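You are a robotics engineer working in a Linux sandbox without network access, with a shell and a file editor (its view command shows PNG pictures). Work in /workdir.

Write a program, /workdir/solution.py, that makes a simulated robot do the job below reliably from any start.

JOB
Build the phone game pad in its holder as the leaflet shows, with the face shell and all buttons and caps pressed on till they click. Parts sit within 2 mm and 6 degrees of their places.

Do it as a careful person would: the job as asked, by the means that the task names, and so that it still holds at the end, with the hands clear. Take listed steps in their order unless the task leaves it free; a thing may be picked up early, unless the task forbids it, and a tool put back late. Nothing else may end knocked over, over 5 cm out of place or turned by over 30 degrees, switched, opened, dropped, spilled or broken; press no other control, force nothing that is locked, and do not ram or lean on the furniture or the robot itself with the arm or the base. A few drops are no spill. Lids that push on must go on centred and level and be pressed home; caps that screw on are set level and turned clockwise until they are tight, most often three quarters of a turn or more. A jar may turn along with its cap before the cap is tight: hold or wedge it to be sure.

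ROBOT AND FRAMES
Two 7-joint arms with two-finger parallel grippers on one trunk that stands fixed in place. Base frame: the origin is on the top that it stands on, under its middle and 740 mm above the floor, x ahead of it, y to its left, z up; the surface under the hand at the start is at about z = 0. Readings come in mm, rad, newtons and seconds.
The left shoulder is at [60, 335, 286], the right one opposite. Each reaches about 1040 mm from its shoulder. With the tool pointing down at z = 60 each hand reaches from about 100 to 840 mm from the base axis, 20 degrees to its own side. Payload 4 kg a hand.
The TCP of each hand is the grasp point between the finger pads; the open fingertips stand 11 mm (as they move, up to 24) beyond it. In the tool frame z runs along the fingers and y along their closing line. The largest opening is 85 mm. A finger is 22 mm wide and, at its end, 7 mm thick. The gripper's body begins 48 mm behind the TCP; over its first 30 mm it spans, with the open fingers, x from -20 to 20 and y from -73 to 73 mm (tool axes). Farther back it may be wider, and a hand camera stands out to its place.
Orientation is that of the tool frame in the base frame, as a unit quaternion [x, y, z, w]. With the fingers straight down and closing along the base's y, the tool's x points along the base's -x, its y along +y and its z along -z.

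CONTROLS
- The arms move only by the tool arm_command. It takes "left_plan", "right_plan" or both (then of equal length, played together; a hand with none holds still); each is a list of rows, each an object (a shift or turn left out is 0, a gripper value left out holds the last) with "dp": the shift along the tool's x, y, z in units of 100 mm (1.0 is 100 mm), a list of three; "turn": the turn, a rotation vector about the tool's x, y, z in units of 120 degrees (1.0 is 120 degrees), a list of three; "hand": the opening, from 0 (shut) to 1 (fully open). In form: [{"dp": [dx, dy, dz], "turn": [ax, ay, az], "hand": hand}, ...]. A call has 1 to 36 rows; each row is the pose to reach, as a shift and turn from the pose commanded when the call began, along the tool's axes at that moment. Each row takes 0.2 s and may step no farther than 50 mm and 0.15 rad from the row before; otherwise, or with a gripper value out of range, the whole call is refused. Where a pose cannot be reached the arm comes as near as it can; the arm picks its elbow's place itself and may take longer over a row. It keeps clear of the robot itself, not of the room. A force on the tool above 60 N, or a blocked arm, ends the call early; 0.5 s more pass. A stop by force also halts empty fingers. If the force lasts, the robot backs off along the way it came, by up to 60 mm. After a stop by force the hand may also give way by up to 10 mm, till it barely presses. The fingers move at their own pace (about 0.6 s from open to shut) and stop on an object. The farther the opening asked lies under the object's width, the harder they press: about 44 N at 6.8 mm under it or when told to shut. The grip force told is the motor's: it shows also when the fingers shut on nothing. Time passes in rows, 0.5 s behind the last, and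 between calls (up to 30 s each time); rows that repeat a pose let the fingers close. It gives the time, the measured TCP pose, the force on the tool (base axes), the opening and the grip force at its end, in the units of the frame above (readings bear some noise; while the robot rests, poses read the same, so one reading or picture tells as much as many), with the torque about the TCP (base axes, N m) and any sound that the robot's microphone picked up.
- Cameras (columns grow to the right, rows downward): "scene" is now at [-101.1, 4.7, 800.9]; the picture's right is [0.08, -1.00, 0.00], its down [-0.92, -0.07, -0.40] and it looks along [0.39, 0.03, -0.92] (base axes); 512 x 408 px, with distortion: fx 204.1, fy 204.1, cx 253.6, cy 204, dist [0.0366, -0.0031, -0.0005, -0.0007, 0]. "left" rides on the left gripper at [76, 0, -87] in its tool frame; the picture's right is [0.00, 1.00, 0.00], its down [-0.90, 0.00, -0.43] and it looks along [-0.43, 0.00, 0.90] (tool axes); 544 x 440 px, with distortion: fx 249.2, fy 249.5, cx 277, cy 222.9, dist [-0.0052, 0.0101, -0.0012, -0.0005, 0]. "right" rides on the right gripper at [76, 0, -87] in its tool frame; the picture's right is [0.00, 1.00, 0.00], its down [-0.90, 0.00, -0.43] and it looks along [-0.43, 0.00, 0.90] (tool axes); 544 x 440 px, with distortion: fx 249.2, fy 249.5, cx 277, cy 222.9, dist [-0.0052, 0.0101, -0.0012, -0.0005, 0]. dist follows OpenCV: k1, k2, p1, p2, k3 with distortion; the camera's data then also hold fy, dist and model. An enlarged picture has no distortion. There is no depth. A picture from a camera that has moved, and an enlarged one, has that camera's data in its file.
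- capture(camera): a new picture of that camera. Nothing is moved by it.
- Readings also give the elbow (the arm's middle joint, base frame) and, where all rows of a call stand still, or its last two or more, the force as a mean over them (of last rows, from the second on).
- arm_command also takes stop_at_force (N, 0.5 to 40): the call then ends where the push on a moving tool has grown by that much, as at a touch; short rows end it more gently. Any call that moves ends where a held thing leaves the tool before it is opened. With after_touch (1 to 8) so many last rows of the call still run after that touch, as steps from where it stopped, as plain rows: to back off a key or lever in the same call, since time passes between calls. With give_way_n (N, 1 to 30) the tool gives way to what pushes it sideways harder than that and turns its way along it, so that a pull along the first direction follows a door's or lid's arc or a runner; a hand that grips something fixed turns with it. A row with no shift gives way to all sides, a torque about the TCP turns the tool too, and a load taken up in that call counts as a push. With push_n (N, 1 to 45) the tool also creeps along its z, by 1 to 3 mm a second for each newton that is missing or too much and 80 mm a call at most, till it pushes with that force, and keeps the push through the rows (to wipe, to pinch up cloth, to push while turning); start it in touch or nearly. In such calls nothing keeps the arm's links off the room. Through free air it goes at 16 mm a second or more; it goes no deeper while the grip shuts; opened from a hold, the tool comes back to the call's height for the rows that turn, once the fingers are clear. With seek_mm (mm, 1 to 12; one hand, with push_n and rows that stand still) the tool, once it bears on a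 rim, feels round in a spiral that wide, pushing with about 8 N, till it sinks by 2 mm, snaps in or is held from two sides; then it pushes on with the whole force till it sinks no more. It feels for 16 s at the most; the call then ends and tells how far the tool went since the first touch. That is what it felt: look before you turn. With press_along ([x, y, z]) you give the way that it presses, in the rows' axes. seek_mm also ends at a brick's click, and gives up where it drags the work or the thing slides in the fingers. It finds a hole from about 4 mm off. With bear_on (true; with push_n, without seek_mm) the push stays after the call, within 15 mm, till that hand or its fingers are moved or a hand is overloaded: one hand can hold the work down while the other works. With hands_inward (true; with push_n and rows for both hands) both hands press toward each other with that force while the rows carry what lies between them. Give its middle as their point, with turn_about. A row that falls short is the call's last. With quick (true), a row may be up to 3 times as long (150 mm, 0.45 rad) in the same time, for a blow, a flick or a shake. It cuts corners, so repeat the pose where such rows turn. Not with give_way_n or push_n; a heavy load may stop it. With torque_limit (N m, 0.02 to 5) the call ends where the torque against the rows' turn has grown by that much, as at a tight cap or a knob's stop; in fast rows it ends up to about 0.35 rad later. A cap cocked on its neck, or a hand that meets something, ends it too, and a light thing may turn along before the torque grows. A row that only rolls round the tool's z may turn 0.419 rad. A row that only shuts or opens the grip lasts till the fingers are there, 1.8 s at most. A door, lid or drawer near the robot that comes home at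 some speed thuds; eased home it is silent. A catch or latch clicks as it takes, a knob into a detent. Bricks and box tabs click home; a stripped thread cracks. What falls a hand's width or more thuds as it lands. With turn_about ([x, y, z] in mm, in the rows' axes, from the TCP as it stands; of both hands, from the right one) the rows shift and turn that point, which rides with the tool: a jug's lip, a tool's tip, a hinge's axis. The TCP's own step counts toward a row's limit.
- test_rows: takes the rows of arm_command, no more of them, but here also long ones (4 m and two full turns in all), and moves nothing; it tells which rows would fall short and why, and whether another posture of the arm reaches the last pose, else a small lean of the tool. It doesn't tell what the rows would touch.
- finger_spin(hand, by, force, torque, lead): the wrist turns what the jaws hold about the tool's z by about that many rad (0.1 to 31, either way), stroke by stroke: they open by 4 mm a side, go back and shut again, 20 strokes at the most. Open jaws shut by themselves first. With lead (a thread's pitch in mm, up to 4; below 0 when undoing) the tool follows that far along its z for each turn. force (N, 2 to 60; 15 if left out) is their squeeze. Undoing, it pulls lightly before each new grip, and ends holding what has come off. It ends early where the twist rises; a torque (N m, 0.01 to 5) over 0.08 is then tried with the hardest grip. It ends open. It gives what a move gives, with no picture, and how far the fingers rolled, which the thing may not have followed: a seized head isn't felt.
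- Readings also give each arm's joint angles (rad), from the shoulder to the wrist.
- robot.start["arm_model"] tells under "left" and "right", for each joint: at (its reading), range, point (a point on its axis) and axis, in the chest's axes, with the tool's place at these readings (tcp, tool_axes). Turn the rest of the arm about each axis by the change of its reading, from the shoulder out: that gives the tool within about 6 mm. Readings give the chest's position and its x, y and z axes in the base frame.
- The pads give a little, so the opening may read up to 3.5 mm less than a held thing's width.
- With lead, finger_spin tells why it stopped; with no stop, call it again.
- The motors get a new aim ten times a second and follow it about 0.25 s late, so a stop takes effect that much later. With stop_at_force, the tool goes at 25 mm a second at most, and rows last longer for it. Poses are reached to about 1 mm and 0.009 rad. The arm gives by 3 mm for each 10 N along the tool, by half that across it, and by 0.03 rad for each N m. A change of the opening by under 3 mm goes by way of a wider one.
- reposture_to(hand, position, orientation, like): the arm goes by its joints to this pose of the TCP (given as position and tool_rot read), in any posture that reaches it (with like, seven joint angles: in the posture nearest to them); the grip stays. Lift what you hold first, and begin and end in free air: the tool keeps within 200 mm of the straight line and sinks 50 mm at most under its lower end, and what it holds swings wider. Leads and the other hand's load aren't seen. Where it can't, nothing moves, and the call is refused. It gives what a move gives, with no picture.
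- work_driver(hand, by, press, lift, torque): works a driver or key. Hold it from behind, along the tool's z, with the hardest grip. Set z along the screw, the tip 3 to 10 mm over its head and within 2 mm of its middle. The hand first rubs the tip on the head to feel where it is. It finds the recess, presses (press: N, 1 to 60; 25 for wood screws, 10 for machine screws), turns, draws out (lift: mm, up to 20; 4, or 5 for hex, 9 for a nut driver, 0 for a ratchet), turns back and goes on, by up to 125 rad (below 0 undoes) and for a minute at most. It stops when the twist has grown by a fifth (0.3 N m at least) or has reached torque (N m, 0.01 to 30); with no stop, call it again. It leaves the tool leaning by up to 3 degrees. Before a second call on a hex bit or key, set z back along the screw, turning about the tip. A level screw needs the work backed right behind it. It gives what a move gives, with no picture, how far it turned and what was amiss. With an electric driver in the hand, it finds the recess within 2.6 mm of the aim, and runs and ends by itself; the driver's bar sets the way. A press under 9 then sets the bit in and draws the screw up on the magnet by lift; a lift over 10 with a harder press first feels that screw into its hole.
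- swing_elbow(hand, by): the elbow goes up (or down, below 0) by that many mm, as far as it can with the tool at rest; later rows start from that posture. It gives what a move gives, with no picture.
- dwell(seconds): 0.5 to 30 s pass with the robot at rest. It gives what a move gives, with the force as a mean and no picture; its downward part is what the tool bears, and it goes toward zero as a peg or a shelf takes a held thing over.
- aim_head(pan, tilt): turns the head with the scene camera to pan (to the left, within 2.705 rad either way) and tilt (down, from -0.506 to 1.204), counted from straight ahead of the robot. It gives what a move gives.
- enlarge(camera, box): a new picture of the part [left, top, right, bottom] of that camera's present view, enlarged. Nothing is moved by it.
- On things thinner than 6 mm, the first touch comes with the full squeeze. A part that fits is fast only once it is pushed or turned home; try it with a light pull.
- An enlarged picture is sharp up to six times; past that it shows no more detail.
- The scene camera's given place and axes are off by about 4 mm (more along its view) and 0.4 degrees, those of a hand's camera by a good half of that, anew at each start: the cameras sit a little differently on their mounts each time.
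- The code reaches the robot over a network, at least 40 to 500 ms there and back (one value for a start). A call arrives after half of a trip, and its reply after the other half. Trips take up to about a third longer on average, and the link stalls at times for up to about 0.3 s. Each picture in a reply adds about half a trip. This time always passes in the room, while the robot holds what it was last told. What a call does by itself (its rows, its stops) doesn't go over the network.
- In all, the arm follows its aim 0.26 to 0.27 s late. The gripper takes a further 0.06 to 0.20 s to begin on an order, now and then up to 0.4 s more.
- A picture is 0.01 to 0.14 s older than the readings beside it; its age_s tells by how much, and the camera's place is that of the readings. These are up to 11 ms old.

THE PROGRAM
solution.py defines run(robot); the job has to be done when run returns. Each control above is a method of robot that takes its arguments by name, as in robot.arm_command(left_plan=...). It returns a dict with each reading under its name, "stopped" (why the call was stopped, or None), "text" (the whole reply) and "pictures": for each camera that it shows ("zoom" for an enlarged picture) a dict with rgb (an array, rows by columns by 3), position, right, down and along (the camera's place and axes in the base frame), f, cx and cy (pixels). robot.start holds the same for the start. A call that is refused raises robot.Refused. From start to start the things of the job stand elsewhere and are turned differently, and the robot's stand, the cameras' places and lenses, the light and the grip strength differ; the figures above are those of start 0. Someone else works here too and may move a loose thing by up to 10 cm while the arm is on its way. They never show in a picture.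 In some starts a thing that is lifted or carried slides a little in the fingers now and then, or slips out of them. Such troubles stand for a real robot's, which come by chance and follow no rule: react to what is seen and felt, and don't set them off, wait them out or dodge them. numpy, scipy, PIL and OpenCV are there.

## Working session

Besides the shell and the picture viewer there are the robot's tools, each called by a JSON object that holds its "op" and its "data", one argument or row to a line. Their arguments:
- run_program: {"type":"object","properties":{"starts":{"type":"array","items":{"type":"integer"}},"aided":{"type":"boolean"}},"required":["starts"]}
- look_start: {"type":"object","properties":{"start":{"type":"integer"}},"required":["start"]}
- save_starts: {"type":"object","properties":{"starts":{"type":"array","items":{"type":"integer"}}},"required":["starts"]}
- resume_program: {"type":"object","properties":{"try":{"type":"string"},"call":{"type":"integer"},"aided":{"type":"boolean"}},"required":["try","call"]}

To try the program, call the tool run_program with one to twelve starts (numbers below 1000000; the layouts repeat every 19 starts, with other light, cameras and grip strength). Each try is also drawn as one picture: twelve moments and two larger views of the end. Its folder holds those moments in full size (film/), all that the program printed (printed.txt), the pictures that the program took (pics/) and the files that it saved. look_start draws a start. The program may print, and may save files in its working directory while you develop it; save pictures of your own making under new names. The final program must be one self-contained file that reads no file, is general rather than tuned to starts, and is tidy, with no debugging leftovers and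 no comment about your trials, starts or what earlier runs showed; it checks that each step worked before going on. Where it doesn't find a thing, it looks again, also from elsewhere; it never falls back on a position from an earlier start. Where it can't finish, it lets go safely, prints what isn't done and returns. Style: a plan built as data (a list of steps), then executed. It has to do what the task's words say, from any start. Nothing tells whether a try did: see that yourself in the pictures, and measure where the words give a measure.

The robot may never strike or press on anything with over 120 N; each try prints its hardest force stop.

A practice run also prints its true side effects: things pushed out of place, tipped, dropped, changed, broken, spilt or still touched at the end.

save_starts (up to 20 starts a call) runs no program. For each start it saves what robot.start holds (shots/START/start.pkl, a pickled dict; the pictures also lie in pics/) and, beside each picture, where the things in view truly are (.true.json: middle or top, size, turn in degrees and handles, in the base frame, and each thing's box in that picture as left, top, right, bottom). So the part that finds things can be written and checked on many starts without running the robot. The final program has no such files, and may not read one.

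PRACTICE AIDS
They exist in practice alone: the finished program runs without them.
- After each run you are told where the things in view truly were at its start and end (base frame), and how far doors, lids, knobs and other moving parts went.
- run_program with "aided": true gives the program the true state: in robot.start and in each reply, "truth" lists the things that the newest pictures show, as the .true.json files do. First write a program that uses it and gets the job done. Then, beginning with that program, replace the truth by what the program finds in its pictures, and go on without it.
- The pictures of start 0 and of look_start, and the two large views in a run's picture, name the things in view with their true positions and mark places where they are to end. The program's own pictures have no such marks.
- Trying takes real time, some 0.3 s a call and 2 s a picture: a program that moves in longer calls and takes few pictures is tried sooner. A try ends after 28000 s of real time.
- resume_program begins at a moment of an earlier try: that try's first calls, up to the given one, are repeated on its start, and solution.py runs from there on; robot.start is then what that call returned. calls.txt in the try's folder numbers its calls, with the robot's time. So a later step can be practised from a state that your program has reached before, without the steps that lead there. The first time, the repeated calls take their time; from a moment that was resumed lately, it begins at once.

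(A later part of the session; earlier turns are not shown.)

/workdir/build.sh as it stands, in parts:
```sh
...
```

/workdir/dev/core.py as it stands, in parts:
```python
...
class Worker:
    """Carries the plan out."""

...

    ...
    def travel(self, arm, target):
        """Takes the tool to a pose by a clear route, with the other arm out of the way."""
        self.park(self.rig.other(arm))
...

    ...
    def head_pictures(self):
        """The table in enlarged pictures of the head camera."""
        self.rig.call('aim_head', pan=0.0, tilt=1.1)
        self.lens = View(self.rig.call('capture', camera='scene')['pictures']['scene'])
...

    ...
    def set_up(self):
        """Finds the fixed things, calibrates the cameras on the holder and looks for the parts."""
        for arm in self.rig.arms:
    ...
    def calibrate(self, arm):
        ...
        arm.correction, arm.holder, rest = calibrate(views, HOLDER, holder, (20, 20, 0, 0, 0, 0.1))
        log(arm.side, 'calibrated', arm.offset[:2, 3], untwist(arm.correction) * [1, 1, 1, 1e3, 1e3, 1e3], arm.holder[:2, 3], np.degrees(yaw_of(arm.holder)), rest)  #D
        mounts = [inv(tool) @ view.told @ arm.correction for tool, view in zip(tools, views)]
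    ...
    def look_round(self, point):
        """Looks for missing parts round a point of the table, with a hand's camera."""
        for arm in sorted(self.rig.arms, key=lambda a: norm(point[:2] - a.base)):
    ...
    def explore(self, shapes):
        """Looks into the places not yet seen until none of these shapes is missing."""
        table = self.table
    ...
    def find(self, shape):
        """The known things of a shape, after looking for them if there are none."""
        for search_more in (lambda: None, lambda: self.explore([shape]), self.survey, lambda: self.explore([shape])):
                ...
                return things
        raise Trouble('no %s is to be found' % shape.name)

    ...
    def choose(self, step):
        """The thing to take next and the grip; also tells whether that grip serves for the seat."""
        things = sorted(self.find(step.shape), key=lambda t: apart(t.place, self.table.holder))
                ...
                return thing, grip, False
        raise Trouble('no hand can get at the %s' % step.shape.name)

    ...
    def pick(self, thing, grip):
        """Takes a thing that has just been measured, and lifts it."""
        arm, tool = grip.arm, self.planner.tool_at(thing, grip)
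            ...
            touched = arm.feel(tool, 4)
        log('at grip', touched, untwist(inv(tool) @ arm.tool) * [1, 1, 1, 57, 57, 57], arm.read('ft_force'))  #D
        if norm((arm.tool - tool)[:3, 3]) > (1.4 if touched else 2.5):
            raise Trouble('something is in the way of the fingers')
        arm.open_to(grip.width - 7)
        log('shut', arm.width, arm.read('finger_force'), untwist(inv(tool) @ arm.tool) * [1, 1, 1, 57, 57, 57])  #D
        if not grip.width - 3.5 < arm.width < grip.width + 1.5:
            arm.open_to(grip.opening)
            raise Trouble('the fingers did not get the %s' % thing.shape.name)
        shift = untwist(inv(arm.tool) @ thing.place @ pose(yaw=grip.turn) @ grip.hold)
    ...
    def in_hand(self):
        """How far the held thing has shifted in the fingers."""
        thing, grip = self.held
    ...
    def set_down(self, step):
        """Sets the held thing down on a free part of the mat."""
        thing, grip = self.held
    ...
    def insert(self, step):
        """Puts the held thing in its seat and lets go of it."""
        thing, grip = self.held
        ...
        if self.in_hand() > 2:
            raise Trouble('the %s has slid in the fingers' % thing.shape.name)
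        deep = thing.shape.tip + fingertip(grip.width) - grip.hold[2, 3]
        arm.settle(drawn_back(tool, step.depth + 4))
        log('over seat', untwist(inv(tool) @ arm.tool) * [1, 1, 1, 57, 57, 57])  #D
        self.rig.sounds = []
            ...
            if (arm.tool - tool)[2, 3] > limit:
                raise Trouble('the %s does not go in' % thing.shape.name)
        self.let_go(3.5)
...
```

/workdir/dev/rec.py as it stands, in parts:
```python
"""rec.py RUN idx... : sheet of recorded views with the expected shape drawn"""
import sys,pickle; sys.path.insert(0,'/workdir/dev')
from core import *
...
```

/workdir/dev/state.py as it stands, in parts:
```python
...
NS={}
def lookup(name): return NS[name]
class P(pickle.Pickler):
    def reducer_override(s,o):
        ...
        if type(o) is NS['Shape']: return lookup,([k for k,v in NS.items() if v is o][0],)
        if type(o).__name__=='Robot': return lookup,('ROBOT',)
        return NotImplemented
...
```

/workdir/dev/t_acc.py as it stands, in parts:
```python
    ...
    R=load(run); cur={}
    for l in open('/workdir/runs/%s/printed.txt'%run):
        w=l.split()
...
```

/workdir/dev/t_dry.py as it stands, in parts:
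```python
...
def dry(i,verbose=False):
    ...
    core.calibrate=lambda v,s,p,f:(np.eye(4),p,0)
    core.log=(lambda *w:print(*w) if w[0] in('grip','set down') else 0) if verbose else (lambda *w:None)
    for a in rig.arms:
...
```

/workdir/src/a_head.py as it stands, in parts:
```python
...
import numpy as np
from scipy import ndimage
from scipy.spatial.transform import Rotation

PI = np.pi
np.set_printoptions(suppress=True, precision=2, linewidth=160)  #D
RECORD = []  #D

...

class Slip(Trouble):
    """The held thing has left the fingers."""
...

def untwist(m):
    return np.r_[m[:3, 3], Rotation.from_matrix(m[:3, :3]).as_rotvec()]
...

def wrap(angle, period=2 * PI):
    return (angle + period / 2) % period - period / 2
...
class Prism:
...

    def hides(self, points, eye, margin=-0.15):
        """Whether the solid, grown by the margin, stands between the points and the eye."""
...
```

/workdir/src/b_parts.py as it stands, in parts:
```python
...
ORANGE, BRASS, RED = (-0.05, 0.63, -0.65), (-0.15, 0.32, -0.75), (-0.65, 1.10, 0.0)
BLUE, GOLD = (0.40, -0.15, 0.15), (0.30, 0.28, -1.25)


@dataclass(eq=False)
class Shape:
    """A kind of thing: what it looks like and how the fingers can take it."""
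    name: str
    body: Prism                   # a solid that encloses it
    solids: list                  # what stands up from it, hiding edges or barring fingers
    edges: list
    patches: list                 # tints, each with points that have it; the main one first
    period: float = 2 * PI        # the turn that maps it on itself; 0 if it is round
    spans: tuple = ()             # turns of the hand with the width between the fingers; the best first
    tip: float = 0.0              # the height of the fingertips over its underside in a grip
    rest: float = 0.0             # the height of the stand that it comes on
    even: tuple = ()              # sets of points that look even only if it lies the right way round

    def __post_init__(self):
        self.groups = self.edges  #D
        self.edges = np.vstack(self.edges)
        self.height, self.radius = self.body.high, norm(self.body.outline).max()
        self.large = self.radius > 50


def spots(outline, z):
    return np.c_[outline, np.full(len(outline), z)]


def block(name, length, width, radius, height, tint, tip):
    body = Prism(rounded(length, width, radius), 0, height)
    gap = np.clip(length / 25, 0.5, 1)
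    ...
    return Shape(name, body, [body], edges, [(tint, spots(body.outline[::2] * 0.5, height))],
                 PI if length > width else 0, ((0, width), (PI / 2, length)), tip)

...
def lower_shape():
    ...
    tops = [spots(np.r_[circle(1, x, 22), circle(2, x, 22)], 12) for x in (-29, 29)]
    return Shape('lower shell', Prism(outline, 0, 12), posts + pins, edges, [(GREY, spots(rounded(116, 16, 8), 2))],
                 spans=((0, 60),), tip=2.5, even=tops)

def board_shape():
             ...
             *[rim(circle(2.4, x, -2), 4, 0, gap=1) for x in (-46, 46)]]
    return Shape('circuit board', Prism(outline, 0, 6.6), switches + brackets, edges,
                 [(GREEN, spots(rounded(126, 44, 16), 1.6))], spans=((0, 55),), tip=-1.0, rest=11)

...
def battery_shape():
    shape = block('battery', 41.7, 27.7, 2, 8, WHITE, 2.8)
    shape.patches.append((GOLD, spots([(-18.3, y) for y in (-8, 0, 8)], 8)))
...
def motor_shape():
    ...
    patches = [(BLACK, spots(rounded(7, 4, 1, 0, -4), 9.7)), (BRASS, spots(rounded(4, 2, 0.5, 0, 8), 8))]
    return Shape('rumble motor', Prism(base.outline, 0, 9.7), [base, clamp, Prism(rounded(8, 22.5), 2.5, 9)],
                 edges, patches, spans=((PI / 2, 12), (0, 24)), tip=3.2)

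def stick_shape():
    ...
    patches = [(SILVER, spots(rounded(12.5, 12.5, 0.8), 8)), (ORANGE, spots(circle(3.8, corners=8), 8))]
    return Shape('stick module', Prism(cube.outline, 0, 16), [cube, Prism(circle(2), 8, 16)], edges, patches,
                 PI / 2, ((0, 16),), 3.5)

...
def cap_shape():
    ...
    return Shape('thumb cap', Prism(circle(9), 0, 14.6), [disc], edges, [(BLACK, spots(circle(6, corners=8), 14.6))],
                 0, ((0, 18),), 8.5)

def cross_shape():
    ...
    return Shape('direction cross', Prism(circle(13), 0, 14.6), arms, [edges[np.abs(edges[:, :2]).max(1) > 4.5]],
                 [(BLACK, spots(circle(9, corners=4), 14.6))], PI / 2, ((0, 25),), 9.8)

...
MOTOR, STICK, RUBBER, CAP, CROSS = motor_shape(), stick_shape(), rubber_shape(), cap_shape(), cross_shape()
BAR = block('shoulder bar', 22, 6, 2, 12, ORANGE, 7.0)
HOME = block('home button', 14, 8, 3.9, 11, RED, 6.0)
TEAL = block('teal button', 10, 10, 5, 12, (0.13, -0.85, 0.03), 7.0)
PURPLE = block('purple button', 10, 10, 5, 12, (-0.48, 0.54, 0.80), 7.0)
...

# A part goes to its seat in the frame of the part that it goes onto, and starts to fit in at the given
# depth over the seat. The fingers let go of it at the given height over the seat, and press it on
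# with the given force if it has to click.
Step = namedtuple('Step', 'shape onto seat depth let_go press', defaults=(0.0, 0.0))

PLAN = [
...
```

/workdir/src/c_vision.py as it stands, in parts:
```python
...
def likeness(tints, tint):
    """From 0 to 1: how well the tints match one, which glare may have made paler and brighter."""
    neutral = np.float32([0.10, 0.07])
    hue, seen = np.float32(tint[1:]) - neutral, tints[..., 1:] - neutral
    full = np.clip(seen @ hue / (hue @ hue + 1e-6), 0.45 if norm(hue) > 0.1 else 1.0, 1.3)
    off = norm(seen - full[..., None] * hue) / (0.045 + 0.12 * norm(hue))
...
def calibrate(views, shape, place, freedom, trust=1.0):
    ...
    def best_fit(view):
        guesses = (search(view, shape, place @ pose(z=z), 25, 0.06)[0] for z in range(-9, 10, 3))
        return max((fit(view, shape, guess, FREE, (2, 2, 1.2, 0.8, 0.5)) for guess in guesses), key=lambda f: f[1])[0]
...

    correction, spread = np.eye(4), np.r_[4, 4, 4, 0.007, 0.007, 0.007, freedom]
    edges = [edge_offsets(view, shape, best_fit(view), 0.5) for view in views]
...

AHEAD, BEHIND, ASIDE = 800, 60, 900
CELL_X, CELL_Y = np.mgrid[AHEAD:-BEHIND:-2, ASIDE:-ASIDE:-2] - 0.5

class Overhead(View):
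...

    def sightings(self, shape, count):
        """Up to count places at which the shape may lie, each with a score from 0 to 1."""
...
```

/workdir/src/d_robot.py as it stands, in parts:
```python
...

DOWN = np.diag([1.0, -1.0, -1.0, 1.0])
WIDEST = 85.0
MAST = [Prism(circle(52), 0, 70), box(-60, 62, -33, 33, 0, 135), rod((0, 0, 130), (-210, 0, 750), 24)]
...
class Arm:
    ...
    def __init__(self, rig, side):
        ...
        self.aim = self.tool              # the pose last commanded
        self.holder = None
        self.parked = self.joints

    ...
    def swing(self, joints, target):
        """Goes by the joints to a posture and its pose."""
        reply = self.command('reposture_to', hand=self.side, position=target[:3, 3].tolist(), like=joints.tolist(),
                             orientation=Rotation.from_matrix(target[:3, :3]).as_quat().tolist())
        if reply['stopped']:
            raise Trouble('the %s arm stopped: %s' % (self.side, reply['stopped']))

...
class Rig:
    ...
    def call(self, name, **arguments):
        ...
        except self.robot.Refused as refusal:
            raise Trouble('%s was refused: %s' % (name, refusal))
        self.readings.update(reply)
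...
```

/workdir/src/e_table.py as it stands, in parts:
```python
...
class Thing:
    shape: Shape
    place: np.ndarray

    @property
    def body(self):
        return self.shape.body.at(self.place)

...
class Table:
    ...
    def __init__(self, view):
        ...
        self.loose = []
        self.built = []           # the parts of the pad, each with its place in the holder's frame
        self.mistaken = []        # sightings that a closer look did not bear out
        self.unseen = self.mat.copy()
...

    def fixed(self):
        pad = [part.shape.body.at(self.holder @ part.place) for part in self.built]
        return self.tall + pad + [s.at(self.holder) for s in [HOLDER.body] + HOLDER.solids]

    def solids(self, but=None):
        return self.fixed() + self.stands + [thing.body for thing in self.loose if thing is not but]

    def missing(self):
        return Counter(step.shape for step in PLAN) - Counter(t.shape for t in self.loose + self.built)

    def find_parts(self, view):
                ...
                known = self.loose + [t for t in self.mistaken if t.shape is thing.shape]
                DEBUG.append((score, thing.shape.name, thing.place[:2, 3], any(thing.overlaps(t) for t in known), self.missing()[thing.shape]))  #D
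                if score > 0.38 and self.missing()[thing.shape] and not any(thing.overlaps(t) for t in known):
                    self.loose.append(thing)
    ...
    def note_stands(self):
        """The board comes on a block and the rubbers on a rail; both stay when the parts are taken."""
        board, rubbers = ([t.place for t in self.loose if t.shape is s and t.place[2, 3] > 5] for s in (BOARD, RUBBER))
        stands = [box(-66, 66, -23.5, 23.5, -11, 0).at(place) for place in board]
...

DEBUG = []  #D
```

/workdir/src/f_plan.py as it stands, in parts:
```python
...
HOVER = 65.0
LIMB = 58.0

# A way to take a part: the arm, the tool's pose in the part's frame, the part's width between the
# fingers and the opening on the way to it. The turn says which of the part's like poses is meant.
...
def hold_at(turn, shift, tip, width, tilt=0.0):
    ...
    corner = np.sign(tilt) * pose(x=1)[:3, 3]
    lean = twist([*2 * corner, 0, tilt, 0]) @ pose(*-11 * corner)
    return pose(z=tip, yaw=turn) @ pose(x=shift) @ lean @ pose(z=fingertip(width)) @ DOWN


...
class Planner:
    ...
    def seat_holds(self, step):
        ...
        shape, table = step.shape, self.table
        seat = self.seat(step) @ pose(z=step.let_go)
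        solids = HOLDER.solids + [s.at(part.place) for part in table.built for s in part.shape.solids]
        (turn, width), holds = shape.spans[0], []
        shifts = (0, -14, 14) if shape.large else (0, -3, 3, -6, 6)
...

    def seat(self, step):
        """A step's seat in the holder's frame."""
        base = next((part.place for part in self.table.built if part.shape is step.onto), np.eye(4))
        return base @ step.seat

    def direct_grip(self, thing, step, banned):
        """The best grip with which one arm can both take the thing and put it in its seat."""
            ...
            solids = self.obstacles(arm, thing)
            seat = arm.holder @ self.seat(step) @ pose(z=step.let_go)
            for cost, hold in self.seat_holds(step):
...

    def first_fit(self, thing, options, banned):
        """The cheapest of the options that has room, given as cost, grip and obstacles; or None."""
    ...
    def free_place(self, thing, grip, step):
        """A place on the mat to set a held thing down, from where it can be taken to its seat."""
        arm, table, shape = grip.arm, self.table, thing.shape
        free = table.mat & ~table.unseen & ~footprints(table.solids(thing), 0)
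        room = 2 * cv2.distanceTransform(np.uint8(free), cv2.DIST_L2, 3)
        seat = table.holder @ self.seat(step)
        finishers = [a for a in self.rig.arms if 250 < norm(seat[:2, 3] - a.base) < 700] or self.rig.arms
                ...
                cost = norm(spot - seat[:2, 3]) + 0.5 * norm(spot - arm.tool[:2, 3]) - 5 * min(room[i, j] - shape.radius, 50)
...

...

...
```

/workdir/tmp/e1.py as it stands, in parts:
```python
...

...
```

View /workdir/tmp/rec.png

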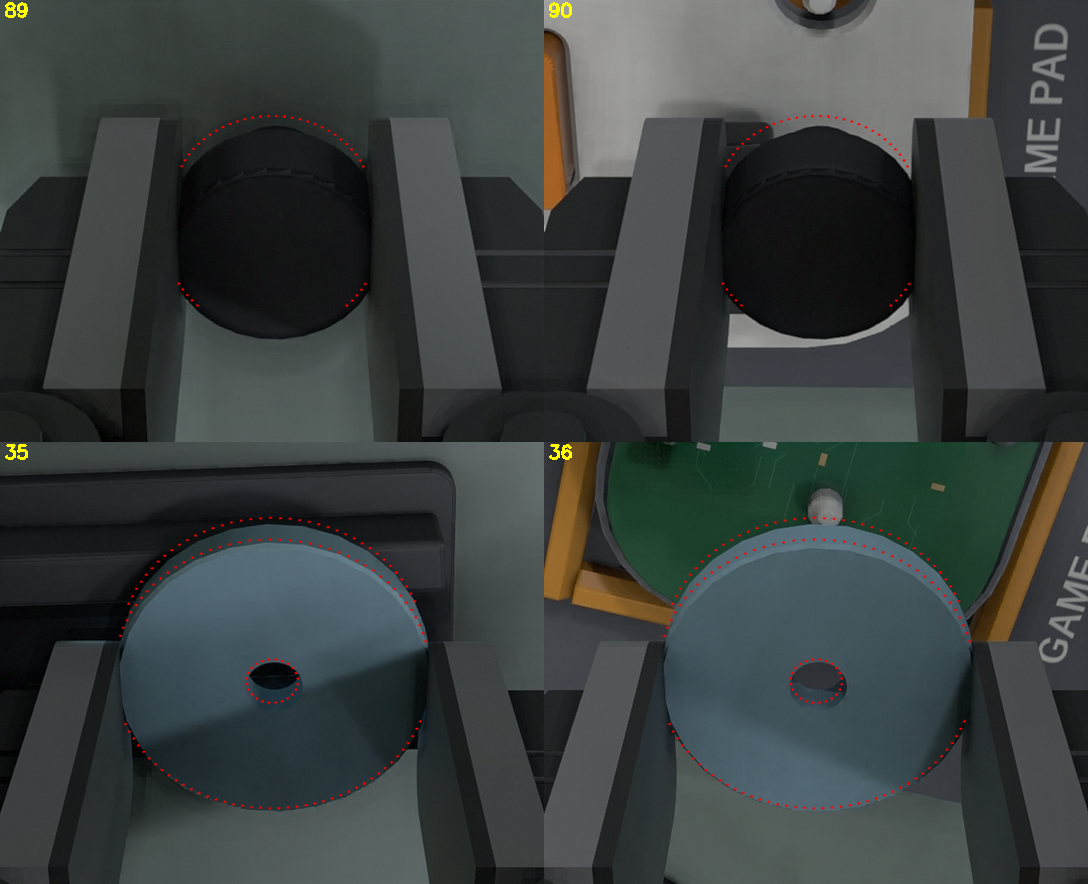

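```bash
cd /workdir && cat > tmp/e2.py <<'EOF'
import sys; sys.path.insert(0,'dev')
from ed import sub
sub('a_head.py','margin=-0.15','margin=-0.3')
sub('a_head.py','from scipy import ndimage\n','from scipy import ndimage, optimize\n')
sub('a_head.py','''def untwist(m):''','''def lean(angle):
    """The turn about y that tips z toward x."""
    return twist([0, 0, 0, 0, angle, 0])


def untwist(m):''')
sub('a_head.py','''def wrap(''','''def tilt_of(m):
    return np.arccos(np.clip(m[2, 2], -1, 1))


def wrap(''')
sub('b_parts.py','''    even: tuple = ()              # sets of points that look even only if it lies the right way round
''','''    even: tuple = ()              # sets of points that look even only if it lies the right way round
    pieces: list = None           # the corners of the convex pieces that make up its silhouette
    floor: list = None            # its solids under those that stand up, if less than the body
''')
sub('b_parts.py','''        self.groups = self.edges  #D
''','')
sub('b_parts.py','''        self.large = self.radius > 50
''','''        self.large = self.radius > 50
        self.pieces = self.pieces or [self.body.corners]
        self.points = np.vstack(self.pieces)
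        self.middle = (self.points.min(0) + self.points.max(0)) / 2
''')
sub('b_parts.py','''def block(name, length, width, radius, height, tint, tip):
''','''def bevelled(length, width, radius, low, high, bevel):
    """The corners of a rounded block whose top edge is bevelled."""
    outline, top = rounded(length, width, radius), rounded(length - 2 * bevel, width - 2 * bevel, max(radius - bevel, 0))
    return np.vstack([spots(outline, low), spots(outline, high - bevel), spots(top, high)])


def block(name, length, width, radius, height, bevel, tint, tip):
''')
sub('b_parts.py','''((0, width), (PI / 2, length)), tip)''','''((0, width), (PI / 2, length)), tip,
                 pieces=[bevelled(length, width, radius, 0, height, bevel)])''')
sub('b_parts.py',"41.7, 27.7, 2, 8, WHITE","41.7, 27.7, 2, 8, 0.5, WHITE")
sub('b_parts.py',"22, 6, 2, 12, ORANGE","22, 6, 2, 12, 0.7, ORANGE")
sub('b_parts.py',"14, 8, 3.9, 11, RED","14, 8, 3.9, 11, 0.8, RED")
sub('b_parts.py',"10, 10, 5, 12, ","10, 10, 5, 12, 1, ",4)
sub('b_parts.py','''    return Shape('lower shell', Prism(outline, 0, 12), posts + pins, edges, [(GREY, spots(rounded(116, 16, 8), 2))],
                 spans=((0, 60),), tip=2.5, even=tops)''','''    wall = spots(rounded(138, 58, 19), 8.4)
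    floor = [Prism(outline, 0, 2.5)] + [rod(a, b, 2) for a, b in zip(wall, np.roll(wall, 1, 0))]
    return Shape('lower shell', Prism(outline, 0, 12), posts + pins, edges, [(GREY, spots(rounded(116, 16, 8), 2))],
                 spans=((0, 60),), tip=2.5, even=tops, pieces=[Prism(outline, 0, 10.4).corners], floor=floor)''')
sub('b_parts.py','''    return Shape('circuit board', Prism(outline, 0, 6.6), switches + brackets, edges,
                 [(GREEN, spots(rounded(126, 44, 16), 1.6))], spans=((0, 55),), tip=-1.0, rest=11)''','''    slab = Prism(outline, 0, 1.6)
    return Shape('circuit board', Prism(outline, 0, 6.6), switches + brackets, edges,
                 [(GREEN, spots(rounded(126, 44, 16), 1.6))], spans=((0, 55),), tip=-1.0, rest=11,
                 pieces=[slab.corners], floor=[slab])''')
sub('b_parts.py','''    return Shape('rumble motor', Prism(base.outline, 0, 9.7), [base, clamp, Prism(rounded(8, 22.5), 2.5, 9)],
                 edges, patches, spans=((PI / 2, 12), (0, 24)), tip=3.2)''','''    solids = [base, clamp, rod((0, -11, 5.3), (0, 11.3, 5.3), 4.1)]
    return Shape('rumble motor', Prism(base.outline, 0, 9.7), solids, edges, patches,
                 spans=((PI / 2, 12), (0, 24)), tip=4.5, pieces=[s.corners for s in solids])''')
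sub('b_parts.py','''    return Shape('stick module', Prism(cube.outline, 0, 16), [cube, Prism(circle(2), 8, 16)], edges, patches,
                 PI / 2, ((0, 16),), 3.5)''','''    solids = [cube, Prism(circle(2), 8, 16)]
    return Shape('stick module', Prism(cube.outline, 0, 16), solids, edges, patches, PI / 2, ((0, 16),), 4.0,
                 pieces=[s.corners for s in solids], floor=[])''')
sub('b_parts.py','''                 0, ((0, 18),), 8.5)''','''                 0, ((0, 18),), 8.5, pieces=[bevelled(18, 18, 9, 7, 15, 1), Prism(circle(5), 0, 7).corners])''')
sub('b_parts.py','''PI / 2, ((0, 25),), 9.8)''','''PI / 2, ((0, 25), (PI / 4, 22.5)), 9.8,
                 pieces=[s.corners for s in arms + [Prism(circle(5.7), 0, 9)]], floor=[])''')
sub('c_vision.py','''AHEAD, BEHIND, ASIDE = 800, 60, 900
''','''def odds_of(view, colours):
    """For each pixel the log odds that it has one of these colours and not one that is usual in the picture."""
    def cells(tints):
        return tuple(np.clip((tints - [2.3, -2, -2]) / [0.1, 0.025, 0.025], 0, [33, 159, 159]).round().astype(int).T)

    def density(tints, blur):
        counts = np.zeros((34, 160, 160), np.float32)
        np.add.at(counts, cells(tints), 1 / len(tints))
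        return ndimage.gaussian_filter(counts, blur) + 1e-7

    tints = tints_of(view.smoothed(1)).reshape(-1, 3)
    ratio = np.log(density(colours, (2.5, 1.6, 1.6)) / density(tints[::7], (1, 0.8, 0.8)))
    return np.clip(ratio[cells(tints)], -2, 2).reshape(view.rgb.shape[:2])


def silhouette(view, pieces):
    """The pixels that convex pieces, given by their corners, cover."""
    mask = np.zeros(view.rgb.shape[:2], np.uint8)
    for corners in pieces:
        cv2.fillConvexPoly(mask, cv2.convexHull(np.int32(16 * view.project(corners).clip(-9999, 9999))), 1, shift=4)
    return mask


def gather(views, shape, point, reach, solids):
    """The place, within reach of a point and outside the solids, where the views' odds agree best."""
    axis = np.arange(-reach, reach + 1, 2.0)
    cells = np.stack(np.meshgrid(point[0] + axis, point[1] + axis, np.arange(1, 56, 2.0), indexing='ij'), -1)
    flat = cells.reshape(len(axis), -1, 3)
    odds = np.min([np.where(view.shows(flat), view.sample(view.project(flat), view.odds), 0) for view in views], 0)
    odds = odds.reshape(cells.shape[:3])
    for solid in solids:
        near = ((cells > solid.bounds[0] - 1) & (cells < solid.bounds[1] + 1)).all(-1) & (odds > 0)
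        odds[near] *= solid.distance(cells[near]) > 1
    odds = ndimage.gaussian_filter(np.maximum(odds, 0), np.array([1, 1, 0]) * shape.radius / 7 + 1)
    return cells[np.unravel_index(odds.argmax(), odds.shape)], odds.max() / 2


def attitude(views, shape, point):
    """The pose of a shape that lies anyhow round a point, and how well its silhouettes match, up to 1."""
    pieces, size = [piece - shape.middle for piece in shape.pieces], norm(shape.points - shape.middle).max()

    def match(place):
        corners = [carry(place, piece) for piece in pieces]
        return sum(float(np.vdot(silhouette(view, corners), view.odds)) for view in views)

    def improve(place, step, tries, count=6):
        def moved(x):
            x = np.r_[x, 0, 0, 0][:6]
            return pose(*x[:3]) @ place @ twist([0, 0, 0, *x[3:] / size])
        start = np.r_[np.zeros((1, count)), step * np.eye(count)]
        return moved(optimize.minimize(lambda x: -match(moved(x)), start[0], method='Nelder-Mead',
                                       options={'initial_simplex': start, 'maxfev': tries}).x)

    turns = np.arange(0, (shape.period or 0.1) - 0.01, PI / 4 if shape is CROSS else PI / 2)
    lies = [lean(tilt) @ pose(yaw=turn) for tilt in np.radians([60, 90, 135]) for turn in turns] + [lean(0), lean(PI)]
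    places = [pose(*point, yaw) @ lie for lie in ([lean(0)] if shape.large else lies) for yaw in np.arange(16) * PI / 8]
    places = sorted((improve(place, size / 3, 20, 3) for place in places), key=match)[-12:]
    best = max((improve(improve(place, size / 5, 120), size / 10, 120) for place in places), key=match)
    flips = [np.eye(4)] + ([] if shape.large else [lean(PI), DOWN])
    best = max((improve(improve(best @ flip, 0.5, 200), 0.2, 200) for flip in flips), key=match)
    area = sum(silhouette(view, [carry(best, piece) for piece in pieces]).sum() for view in views)
    return best @ pose(*-shape.middle), match(best) / (2 * area + 1)


AHEAD, BEHIND, ASIDE = 800, 60, 900
''')
sub('d_robot.py','''DOWN = np.diag([1.0, -1.0, -1.0, 1.0])
''','')
sub('a_head.py','''PI = np.pi
''','''PI = np.pi
DOWN = np.diag([1.0, -1.0, -1.0, 1.0])
''')
EOF
python3 tmp/e2.py && ./build.sh && cat > dev/t_tint.py <<'EOF'
import sys; sys.path.insert(0,'/workdir/dev')
from rec import *
import re,collections
S=collections.defaultdict(list)
for run in ['015_start2%d'%k for k in range(1,6)]+['012_start0']:
    R=load(run); items=[]
    for l in open('/workdir/runs/%s/printed.txt'%run):
        m=re.match(r'  inspect (\d+) (.*?) \[(.*?)\] (\S+) moved \S+ share (\S+)',l)
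        if m: items.append((int(m.group(1)),SH[m.group(2)],pose(*map(float,m.group(3).split()),np.radians(float(m.group(4))))))
    mat=np.median([np.median(tints_of(R[k][3]).reshape(-1,3),0) for k,s,p in items if not s.large],0); print(run,mat)
    for k,s,p in items:
        v=view_of(R[k]); m=cv2.erode(silhouette(v,[carry(p,q) for q in s.pieces]),np.ones((7,7)))>0
        t=(tints_of(v.smoothed(1))-mat)[m]; S[s.name].append(t[np.random.randint(len(t),size=300)])
import matplotlib; matplotlib.use('Agg'); import matplotlib.pyplot as plt
fig,ax=plt.subplots(4,8,figsize=(20,10))
for i,(n,t) in enumerate(S.items()):
    t=np.vstack(t); a,b=ax[i//4,2*(i%4)],ax[i//4,2*(i%4)+1]
    a.plot(t[:,1],t[:,0],'r.',ms=1); a.plot(t[:,2],t[:,0],'b.',ms=1); b.plot(t[:,1],t[:,2],'k.',ms=1); a.set_title(n); a.grid(); b.grid()
    for tint,_ in SH[n].patches: a.plot(tint[1:],[tint[0]]*2,'gx'); b.plot(*tint[1:],'gx')
    b.plot(0,0,'m+')
plt.tight_layout(); plt.savefig('/workdir/tmp/tint.png',dpi=85)
EOF
python3 dev/t_tint.py 2>&1 | tail
```

```text
015_start22 [ 4.49 -0.12 -0.03]
015_start23 [ 4.52 -0.11 -0.05]
015_start24 [ 4.45 -0.11 -0.03]
015_start25 [ 4.69 -0.11 -0.05]
012_start0 [ 4.72 -0.09 -0.04]
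Traceback (most recent call last):
  File "/workdir/dev/t_tint.py", line 14, in <module>
    import matplotlib; matplotlib.use('Agg'); import matplotlib.pyplot as plt
    ^^^^^^^^^^^^^^^^^
ModuleNotFoundError: No module named 'matplotlib'
```

```bash
cd /workdir && python3 - <<'EOF'
s=open('dev/t_tint.py').read()
s=s[:s.index('import matplotlib')]+'''
W=400; ims=[]
for n,t in S.items():
    t=np.vstack(t); im=np.full((260,W,3),255,np.uint8)
    px=lambda h,b:(int(200+h*110),int(100-b*90))
    for g in np.arange(-1.5,1.6,.5):
        cv2.line(im,px(g,-2),px(g,2),(200,200,200) if g else (0,0,0)); cv2.line(im,px(-2,g),px(2,g),(200,200,200) if g else (0,0,0))
    for b,r,l in t:
        cv2.circle(im,px(r,b),0,(255,0,0)); cv2.circle(im,px(l,b),0,(0,0,255))
    for tint,_ in SH[n].patches:
        for h in tint[1:]: cv2.circle(im,px(h,tint[0]),4,(0,200,0),2)
    cv2.putText(im,n,(4,16),0,.5,(0,0,0),1); ims.append(im)
sheet(ims,'/workdir/tmp/tint.png',4)
'''
open('dev/t_tint.py','w').write(s)
EOF
python3 dev/t_tint.py 2>&1 | tail -1
```

```text
012_start0 [ 4.72 -0.09 -0.04]
```

View /workdir/tmp/tint.png

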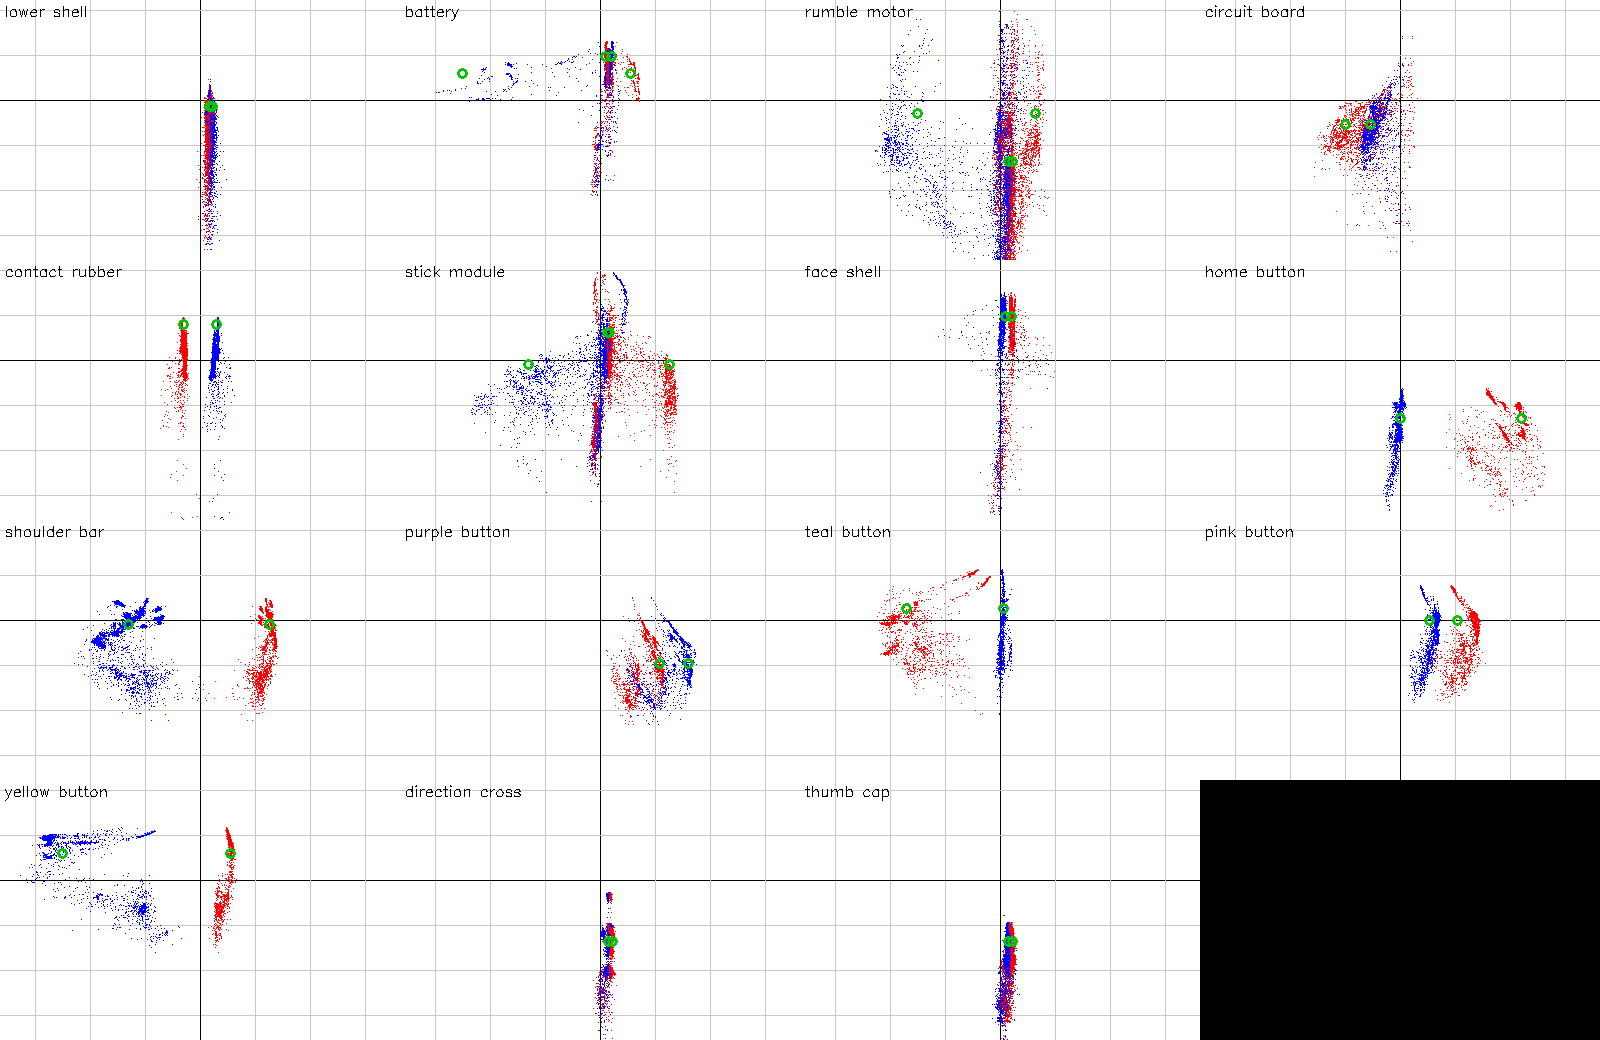

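```bash
cd /workdir && cat > tmp/e3.py <<'EOF'
import sys; sys.path.insert(0,'dev')
from ed import sub
# ---- parts / plan
sub('b_parts.py','''# A part goes to its seat in the frame of the part that it goes onto, and starts to fit in at the given
# depth over the seat. The fingers let go of it at the given height over the seat, and press it on
# with the given force if it has to click.
Step = namedtuple('Step', 'shape onto seat depth let_go press', defaults=(0.0, 0.0))
''','''@dataclass(eq=False)
class Step:
    shape: Shape
    onto: Shape
    seat: np.ndarray              # in the frame of the part that it goes onto
    depth: float                  # the height over the seat at which it starts to fit in
    let_go: float = 0.0           # the height over the seat at which the fingers let go of it
    press: float = 0.0            # the force that presses it on, if it has to click

''')
sub('b_parts.py','''        self.pieces = self.pieces or [self.body.corners]
''','''        self.pieces = self.pieces or [self.body.corners]
        self.floor = [self.body] if self.floor is None else self.floor
''')
sub('b_parts.py','''    pieces: list = None           # the corners of the convex pieces that make up its silhouette
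    floor: list = None            # its solids under those that stand up, if less than the body
''','''    pieces: list = None           # the corners of the convex pieces that make up its silhouette
    floor: list = None            # the solids from which the others stand up
''')
sub('b_parts.py',"pieces=[s.corners for s in solids])","pieces=[s.corners for s in solids], floor=[])")
# ---- vision
sub('c_vision.py','''def odds_of(view, colours):
    """For each pixel the log odds that it has one of these colours and not one that is usual in the picture."""
''','''def odds_of(view, shape, mat):
    """For each pixel the log odds that it shows the shape, in light or shade, and not what is usual in the picture."""
''')
sub('c_vision.py','''    tints = tints_of(view.smoothed(1)).reshape(-1, 3)
''','''    colours = mat + [(tint[0] + shade, *(NEUTRAL + full * (tint[1:] - NEUTRAL))) for tint, _ in shape.patches
                     for shade in np.linspace(-1, 0.2, 13) for full in np.linspace(0.35, 1.25, 30)]
    tints = tints_of(view.smoothed(1)).reshape(-1, 3)
''')
sub('c_vision.py','''    neutral = np.float32([0.10, 0.07])
    hue, seen = np.float32(tint[1:]) - neutral, tints[..., 1:] - neutral
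''','''    hue, seen = np.float32(tint[1:]) - NEUTRAL, tints[..., 1:] - NEUTRAL
''')
sub('b_parts.py','''BLUE, GOLD = (0.40, -0.15, 0.15), (0.30, 0.28, -1.25)
''','''BLUE, GOLD = (0.40, -0.15, 0.15), (0.30, 0.28, -1.25)
NEUTRAL = np.float32([0.10, 0.07])
''')
sub('c_vision.py','''    correction, spread = np.eye(4), np.r_[4, 4, 4,''','''    correction, spread = np.eye(4), np.r_[4, 4, 6,''')
sub('c_vision.py','range(-9, 10, 3)','range(-12, 13, 3)')
s=open('src/c_vision.py').read()
a=s.index('    def sightings(')
s=s[:a]+'''    def blobs(self, shape, count):
        """Up to count places on the table at which the picture has the shape's main colour."""
        tint, points = shape.patches[0]
        alike = cv2.GaussianBlur(np.float32(likeness(self.tints, tint) * self.free), (0, 0), shape.radius / 6 + 0.5)
        peaks = np.argwhere((alike > 0.12) & (alike == ndimage.maximum_filter(alike, int(shape.radius) + 2)))
        cells = sorted(map(tuple, peaks), key=lambda c: -alike[c])[:count]
        rays = [np.array([CELL_X[cell], CELL_Y[cell], 0]) - self.eye for cell in cells]
        return [self.eye + ray * (1 - (shape.rest + points[0, 2]) / self.eye[2]) for ray in rays]

    def sightings(self, shape, count):
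        """Up to count poses at which the shape may stand, each with a score from 0 to 1."""
        found = []
        for x, y, _ in self.blobs(shape, count):
            place, edges = search(self, shape, pose(x, y, shape.rest), 4 + 0.4 * shape.radius, PI)
            turns = (0, PI) if shape.period > PI and len(shape.patches) > 1 else (0,)
            colour, turn = max((self.colour_match(shape, place @ pose(yaw=t)), t) for t in turns)
            found.append((edges * np.sqrt(colour), place @ pose(yaw=turn)))
        return found


'''
open('src/c_vision.py','w').write(s)
# ---- robot
sub('d_robot.py','''        self.holder = None
''','''        self.holder = None                # where this arm has the holder
        self.mat = None                   # the mat's colour in its camera
''')
sub('d_robot.py','''        """Goes by the joints to a posture and its pose."""
        reply = self.command('reposture_to', hand=self.side, position=target[:3, 3].tolist(), like=joints.tolist(),
                             orientation=Rotation.from_matrix(target[:3, :3]).as_quat().tolist())
        if reply['stopped']:
''','''        """Goes by the joints to a posture and its pose, in stages if the robot refuses it at one go."""
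        try:
            reply = self.command('reposture_to', hand=self.side, position=target[:3, 3].tolist(), like=joints.tolist(),
                                 orientation=Rotation.from_matrix(target[:3, :3]).as_quat().tolist())
        except Refusal:
            halfway = (self.joints + joints) / 2
            log('refused', self.joints, joints)  #D
            if np.abs(joints - halfway).max() < 0.15:
                raise
            self.swing(halfway, self.forward(halfway)[0])
            return self.swing(joints, target)
        if reply['stopped']:
''')
sub('d_robot.py',"raise Trouble('%s was refused","raise Refusal('%s was refused")
sub('a_head.py','''class Slip(Trouble):''','''class Refusal(Trouble):
    """The robot did not take a call."""


class Slip(Trouble):''')
# ---- table
sub('e_table.py','''    place: np.ndarray

''','''    place: np.ndarray
    astray: bool = False          # it has toppled or lies on something
    examined: bool = False        # it has been looked at from several sides

''')
sub('e_table.py','''        self.built = []           # the parts of the pad, each with its place in the holder's frame
''','''        self.built = {}           # for each step done, its part's pose in the holder's frame
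''')
sub('e_table.py','''    def fixed(self):
        pad = [part.shape.body.at(self.holder @ part.place) for part in self.built]
        return self.tall + pad + [s.at(self.holder) for s in [HOLDER.body] + HOLDER.solids]

    def solids(self, but=None):
        return self.fixed() + self.stands + [thing.body for thing in self.loose if thing is not but]

    def missing(self):
        return Counter(step.shape for step in PLAN) - Counter(t.shape for t in self.loose + self.built)
''','''    def fixed(self, finely=False):
        pad = [solid.at(self.holder @ place) for step, place in self.built.items()
               for solid in (step.shape.floor + step.shape.solids if finely else [step.shape.body])]
        return self.tall + pad + [s.at(self.holder) for s in [HOLDER.body] + HOLDER.solids]

    def solids(self, but=None):
        fixed = self.fixed(finely=but is not None and but.astray)
        return fixed + self.stands + [thing.body for thing in self.loose if thing is not but]

    def seat(self, step):
        """A step's seat in the holder's frame."""
        return next((place for done, place in self.built.items() if done.shape is step.onto), np.eye(4)) @ step.seat

    def pending(self):
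        return [step for step in PLAN if step not in self.built]

    def missing(self):
        return Counter(step.shape for step in self.pending()) - Counter(thing.shape for thing in self.loose)

    def distractions(self):
        """The known solids that could be taken for a lost part."""
        pad = [step.shape.body.at(self.holder @ place) for step, place in self.built.items() if not step.shape.large]
        walls = [wall.at(self.holder) for wall in HOLDER.solids]
        return MAST[:2] + pad + walls + self.stands + [thing.body for thing in self.loose]

    def thing_at(self, shape, place):
        """The thing for a pose that was found from several sides."""
        lowest, middle = carry(place, shape.points)[:, 2].min(), carry(place, shape.middle)
        on_stand = shape.rest and abs(lowest - shape.rest) < 3 and clearance(middle[None], self.stands, 8) < 8
        if tilt_of(place) < (0.05 if shape.large else 0.35) and (lowest < 3.5 or on_stand):
            return Thing(shape, pose(*middle[:2], shape.rest if on_stand else 0, yaw_of(place)), False, True)
        return Thing(shape, pose(z=-lowest if lowest < 2 else 0) @ place, True, True)
''')
sub('e_table.py','''                DEBUG.append((score, thing.shape.name, thing.place[:2, 3], any(thing.overlaps(t) for t in known), self.missing()[thing.shape]))  #D
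                if score > 0.38 and''','''                if score > 0.4 and''')
sub('e_table.py','''DEBUG = []  #D
''','')
sub('e_table.py',"if t.shape is s and t.place[2, 3] > 5]","if t.shape is s and t.place[2, 3] == s.rest]")
# ---- planner
sub('f_plan.py','''    lean = twist([*2 * corner, 0, tilt, 0]) @ pose(*-11 * corner)
    return pose(z=tip, yaw=turn) @ pose(x=shift) @ lean @ pose(z=fingertip(width)) @ DOWN
''','''    leaning = pose(*2 * corner) @ lean(tilt) @ pose(*-11 * corner)
    return pose(z=tip, yaw=turn) @ pose(x=shift) @ leaning @ pose(z=fingertip(width)) @ DOWN


def setting(thing, hold):
    """How a held thing is to meet the mat: as nearly upright as the hand can lean, or else as it lay."""
    if not thing.astray:
        return np.eye(4)
    up = inv(hold)[:3, 2]
    needed = wrap(np.arctan2(up[0], -up[2]) - 0.7 * PI) + 0.7 * PI
    lie = lean(-min(needed, LEAN) if needed < 1.15 * PI else 0) @ DOWN @ inv(hold)
    return pose(*-carry(lie, thing.shape.middle)[:2], -carry(lie, thing.shape.points)[:, 2].min()) @ lie
''')
sub('f_plan.py','''LIMB = 58.0
''','''LIMB = 58.0
LEAN = np.radians(71)
''')
sub('f_plan.py','''        seat = self.seat(step) @ pose(z=step.let_go)
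        solids = HOLDER.solids + [s.at(part.place) for part in table.built for s in part.shape.solids]
''','''        seat = table.seat(step) @ pose(z=step.let_go)
        solids = HOLDER.solids + [s.at(place) for done, place in table.built.items() for s in done.shape.solids]
''')
sub('f_plan.py','''    def seat(self, step):
        """A step's seat in the holder's frame."""
        base = next((part.place for part in self.table.built if part.shape is step.onto), np.eye(4))
        return base @ step.seat

''','')
sub('f_plan.py',"arm.holder @ self.seat(step)","arm.holder @ self.table.seat(step)")
sub('f_plan.py','''    def first_fit(self,''','''    def stray_grip(self, thing, banned):
        """A grip across a level axis of a thing that lies anyhow, if possible one that can stand it up again.

        The thing's pose is made to agree with the way in which the shut fingers will hold it.
        """
        shape, middle, ways = thing.shape, carry(thing.place, thing.shape.middle), []
        for (turn, width), extra in product(shape.spans if shape.period else shape.spans[:1],
                                            {*like_turns(shape).round(4), round(PI, 4)}):
            (x, y, slope), up = (thing.place @ pose(yaw=turn + extra))[:3, 1:3].T
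            level = pose(*middle, np.arctan2(-x, y))
            tipped = np.arctan2(up @ level[:3, 0], up[2])
            if abs(slope) < 0.6:
                place = level @ lean(tipped) @ pose(yaw=-turn - extra) @ pose(*-shape.middle)
                ways.append((5 * abs(slope) + 4 * (-2.7 < tipped < -0.5) + width / 50, level, place, width, abs(tipped) > 0.5))
        for _, level, place, width, toppled in sorted(ways, key=lambda w: w[0]):
            points = carry(inv(level) @ place, shape.points)
            (back, _, bottom), (front, side, _) = points.min(0), points.max(0)
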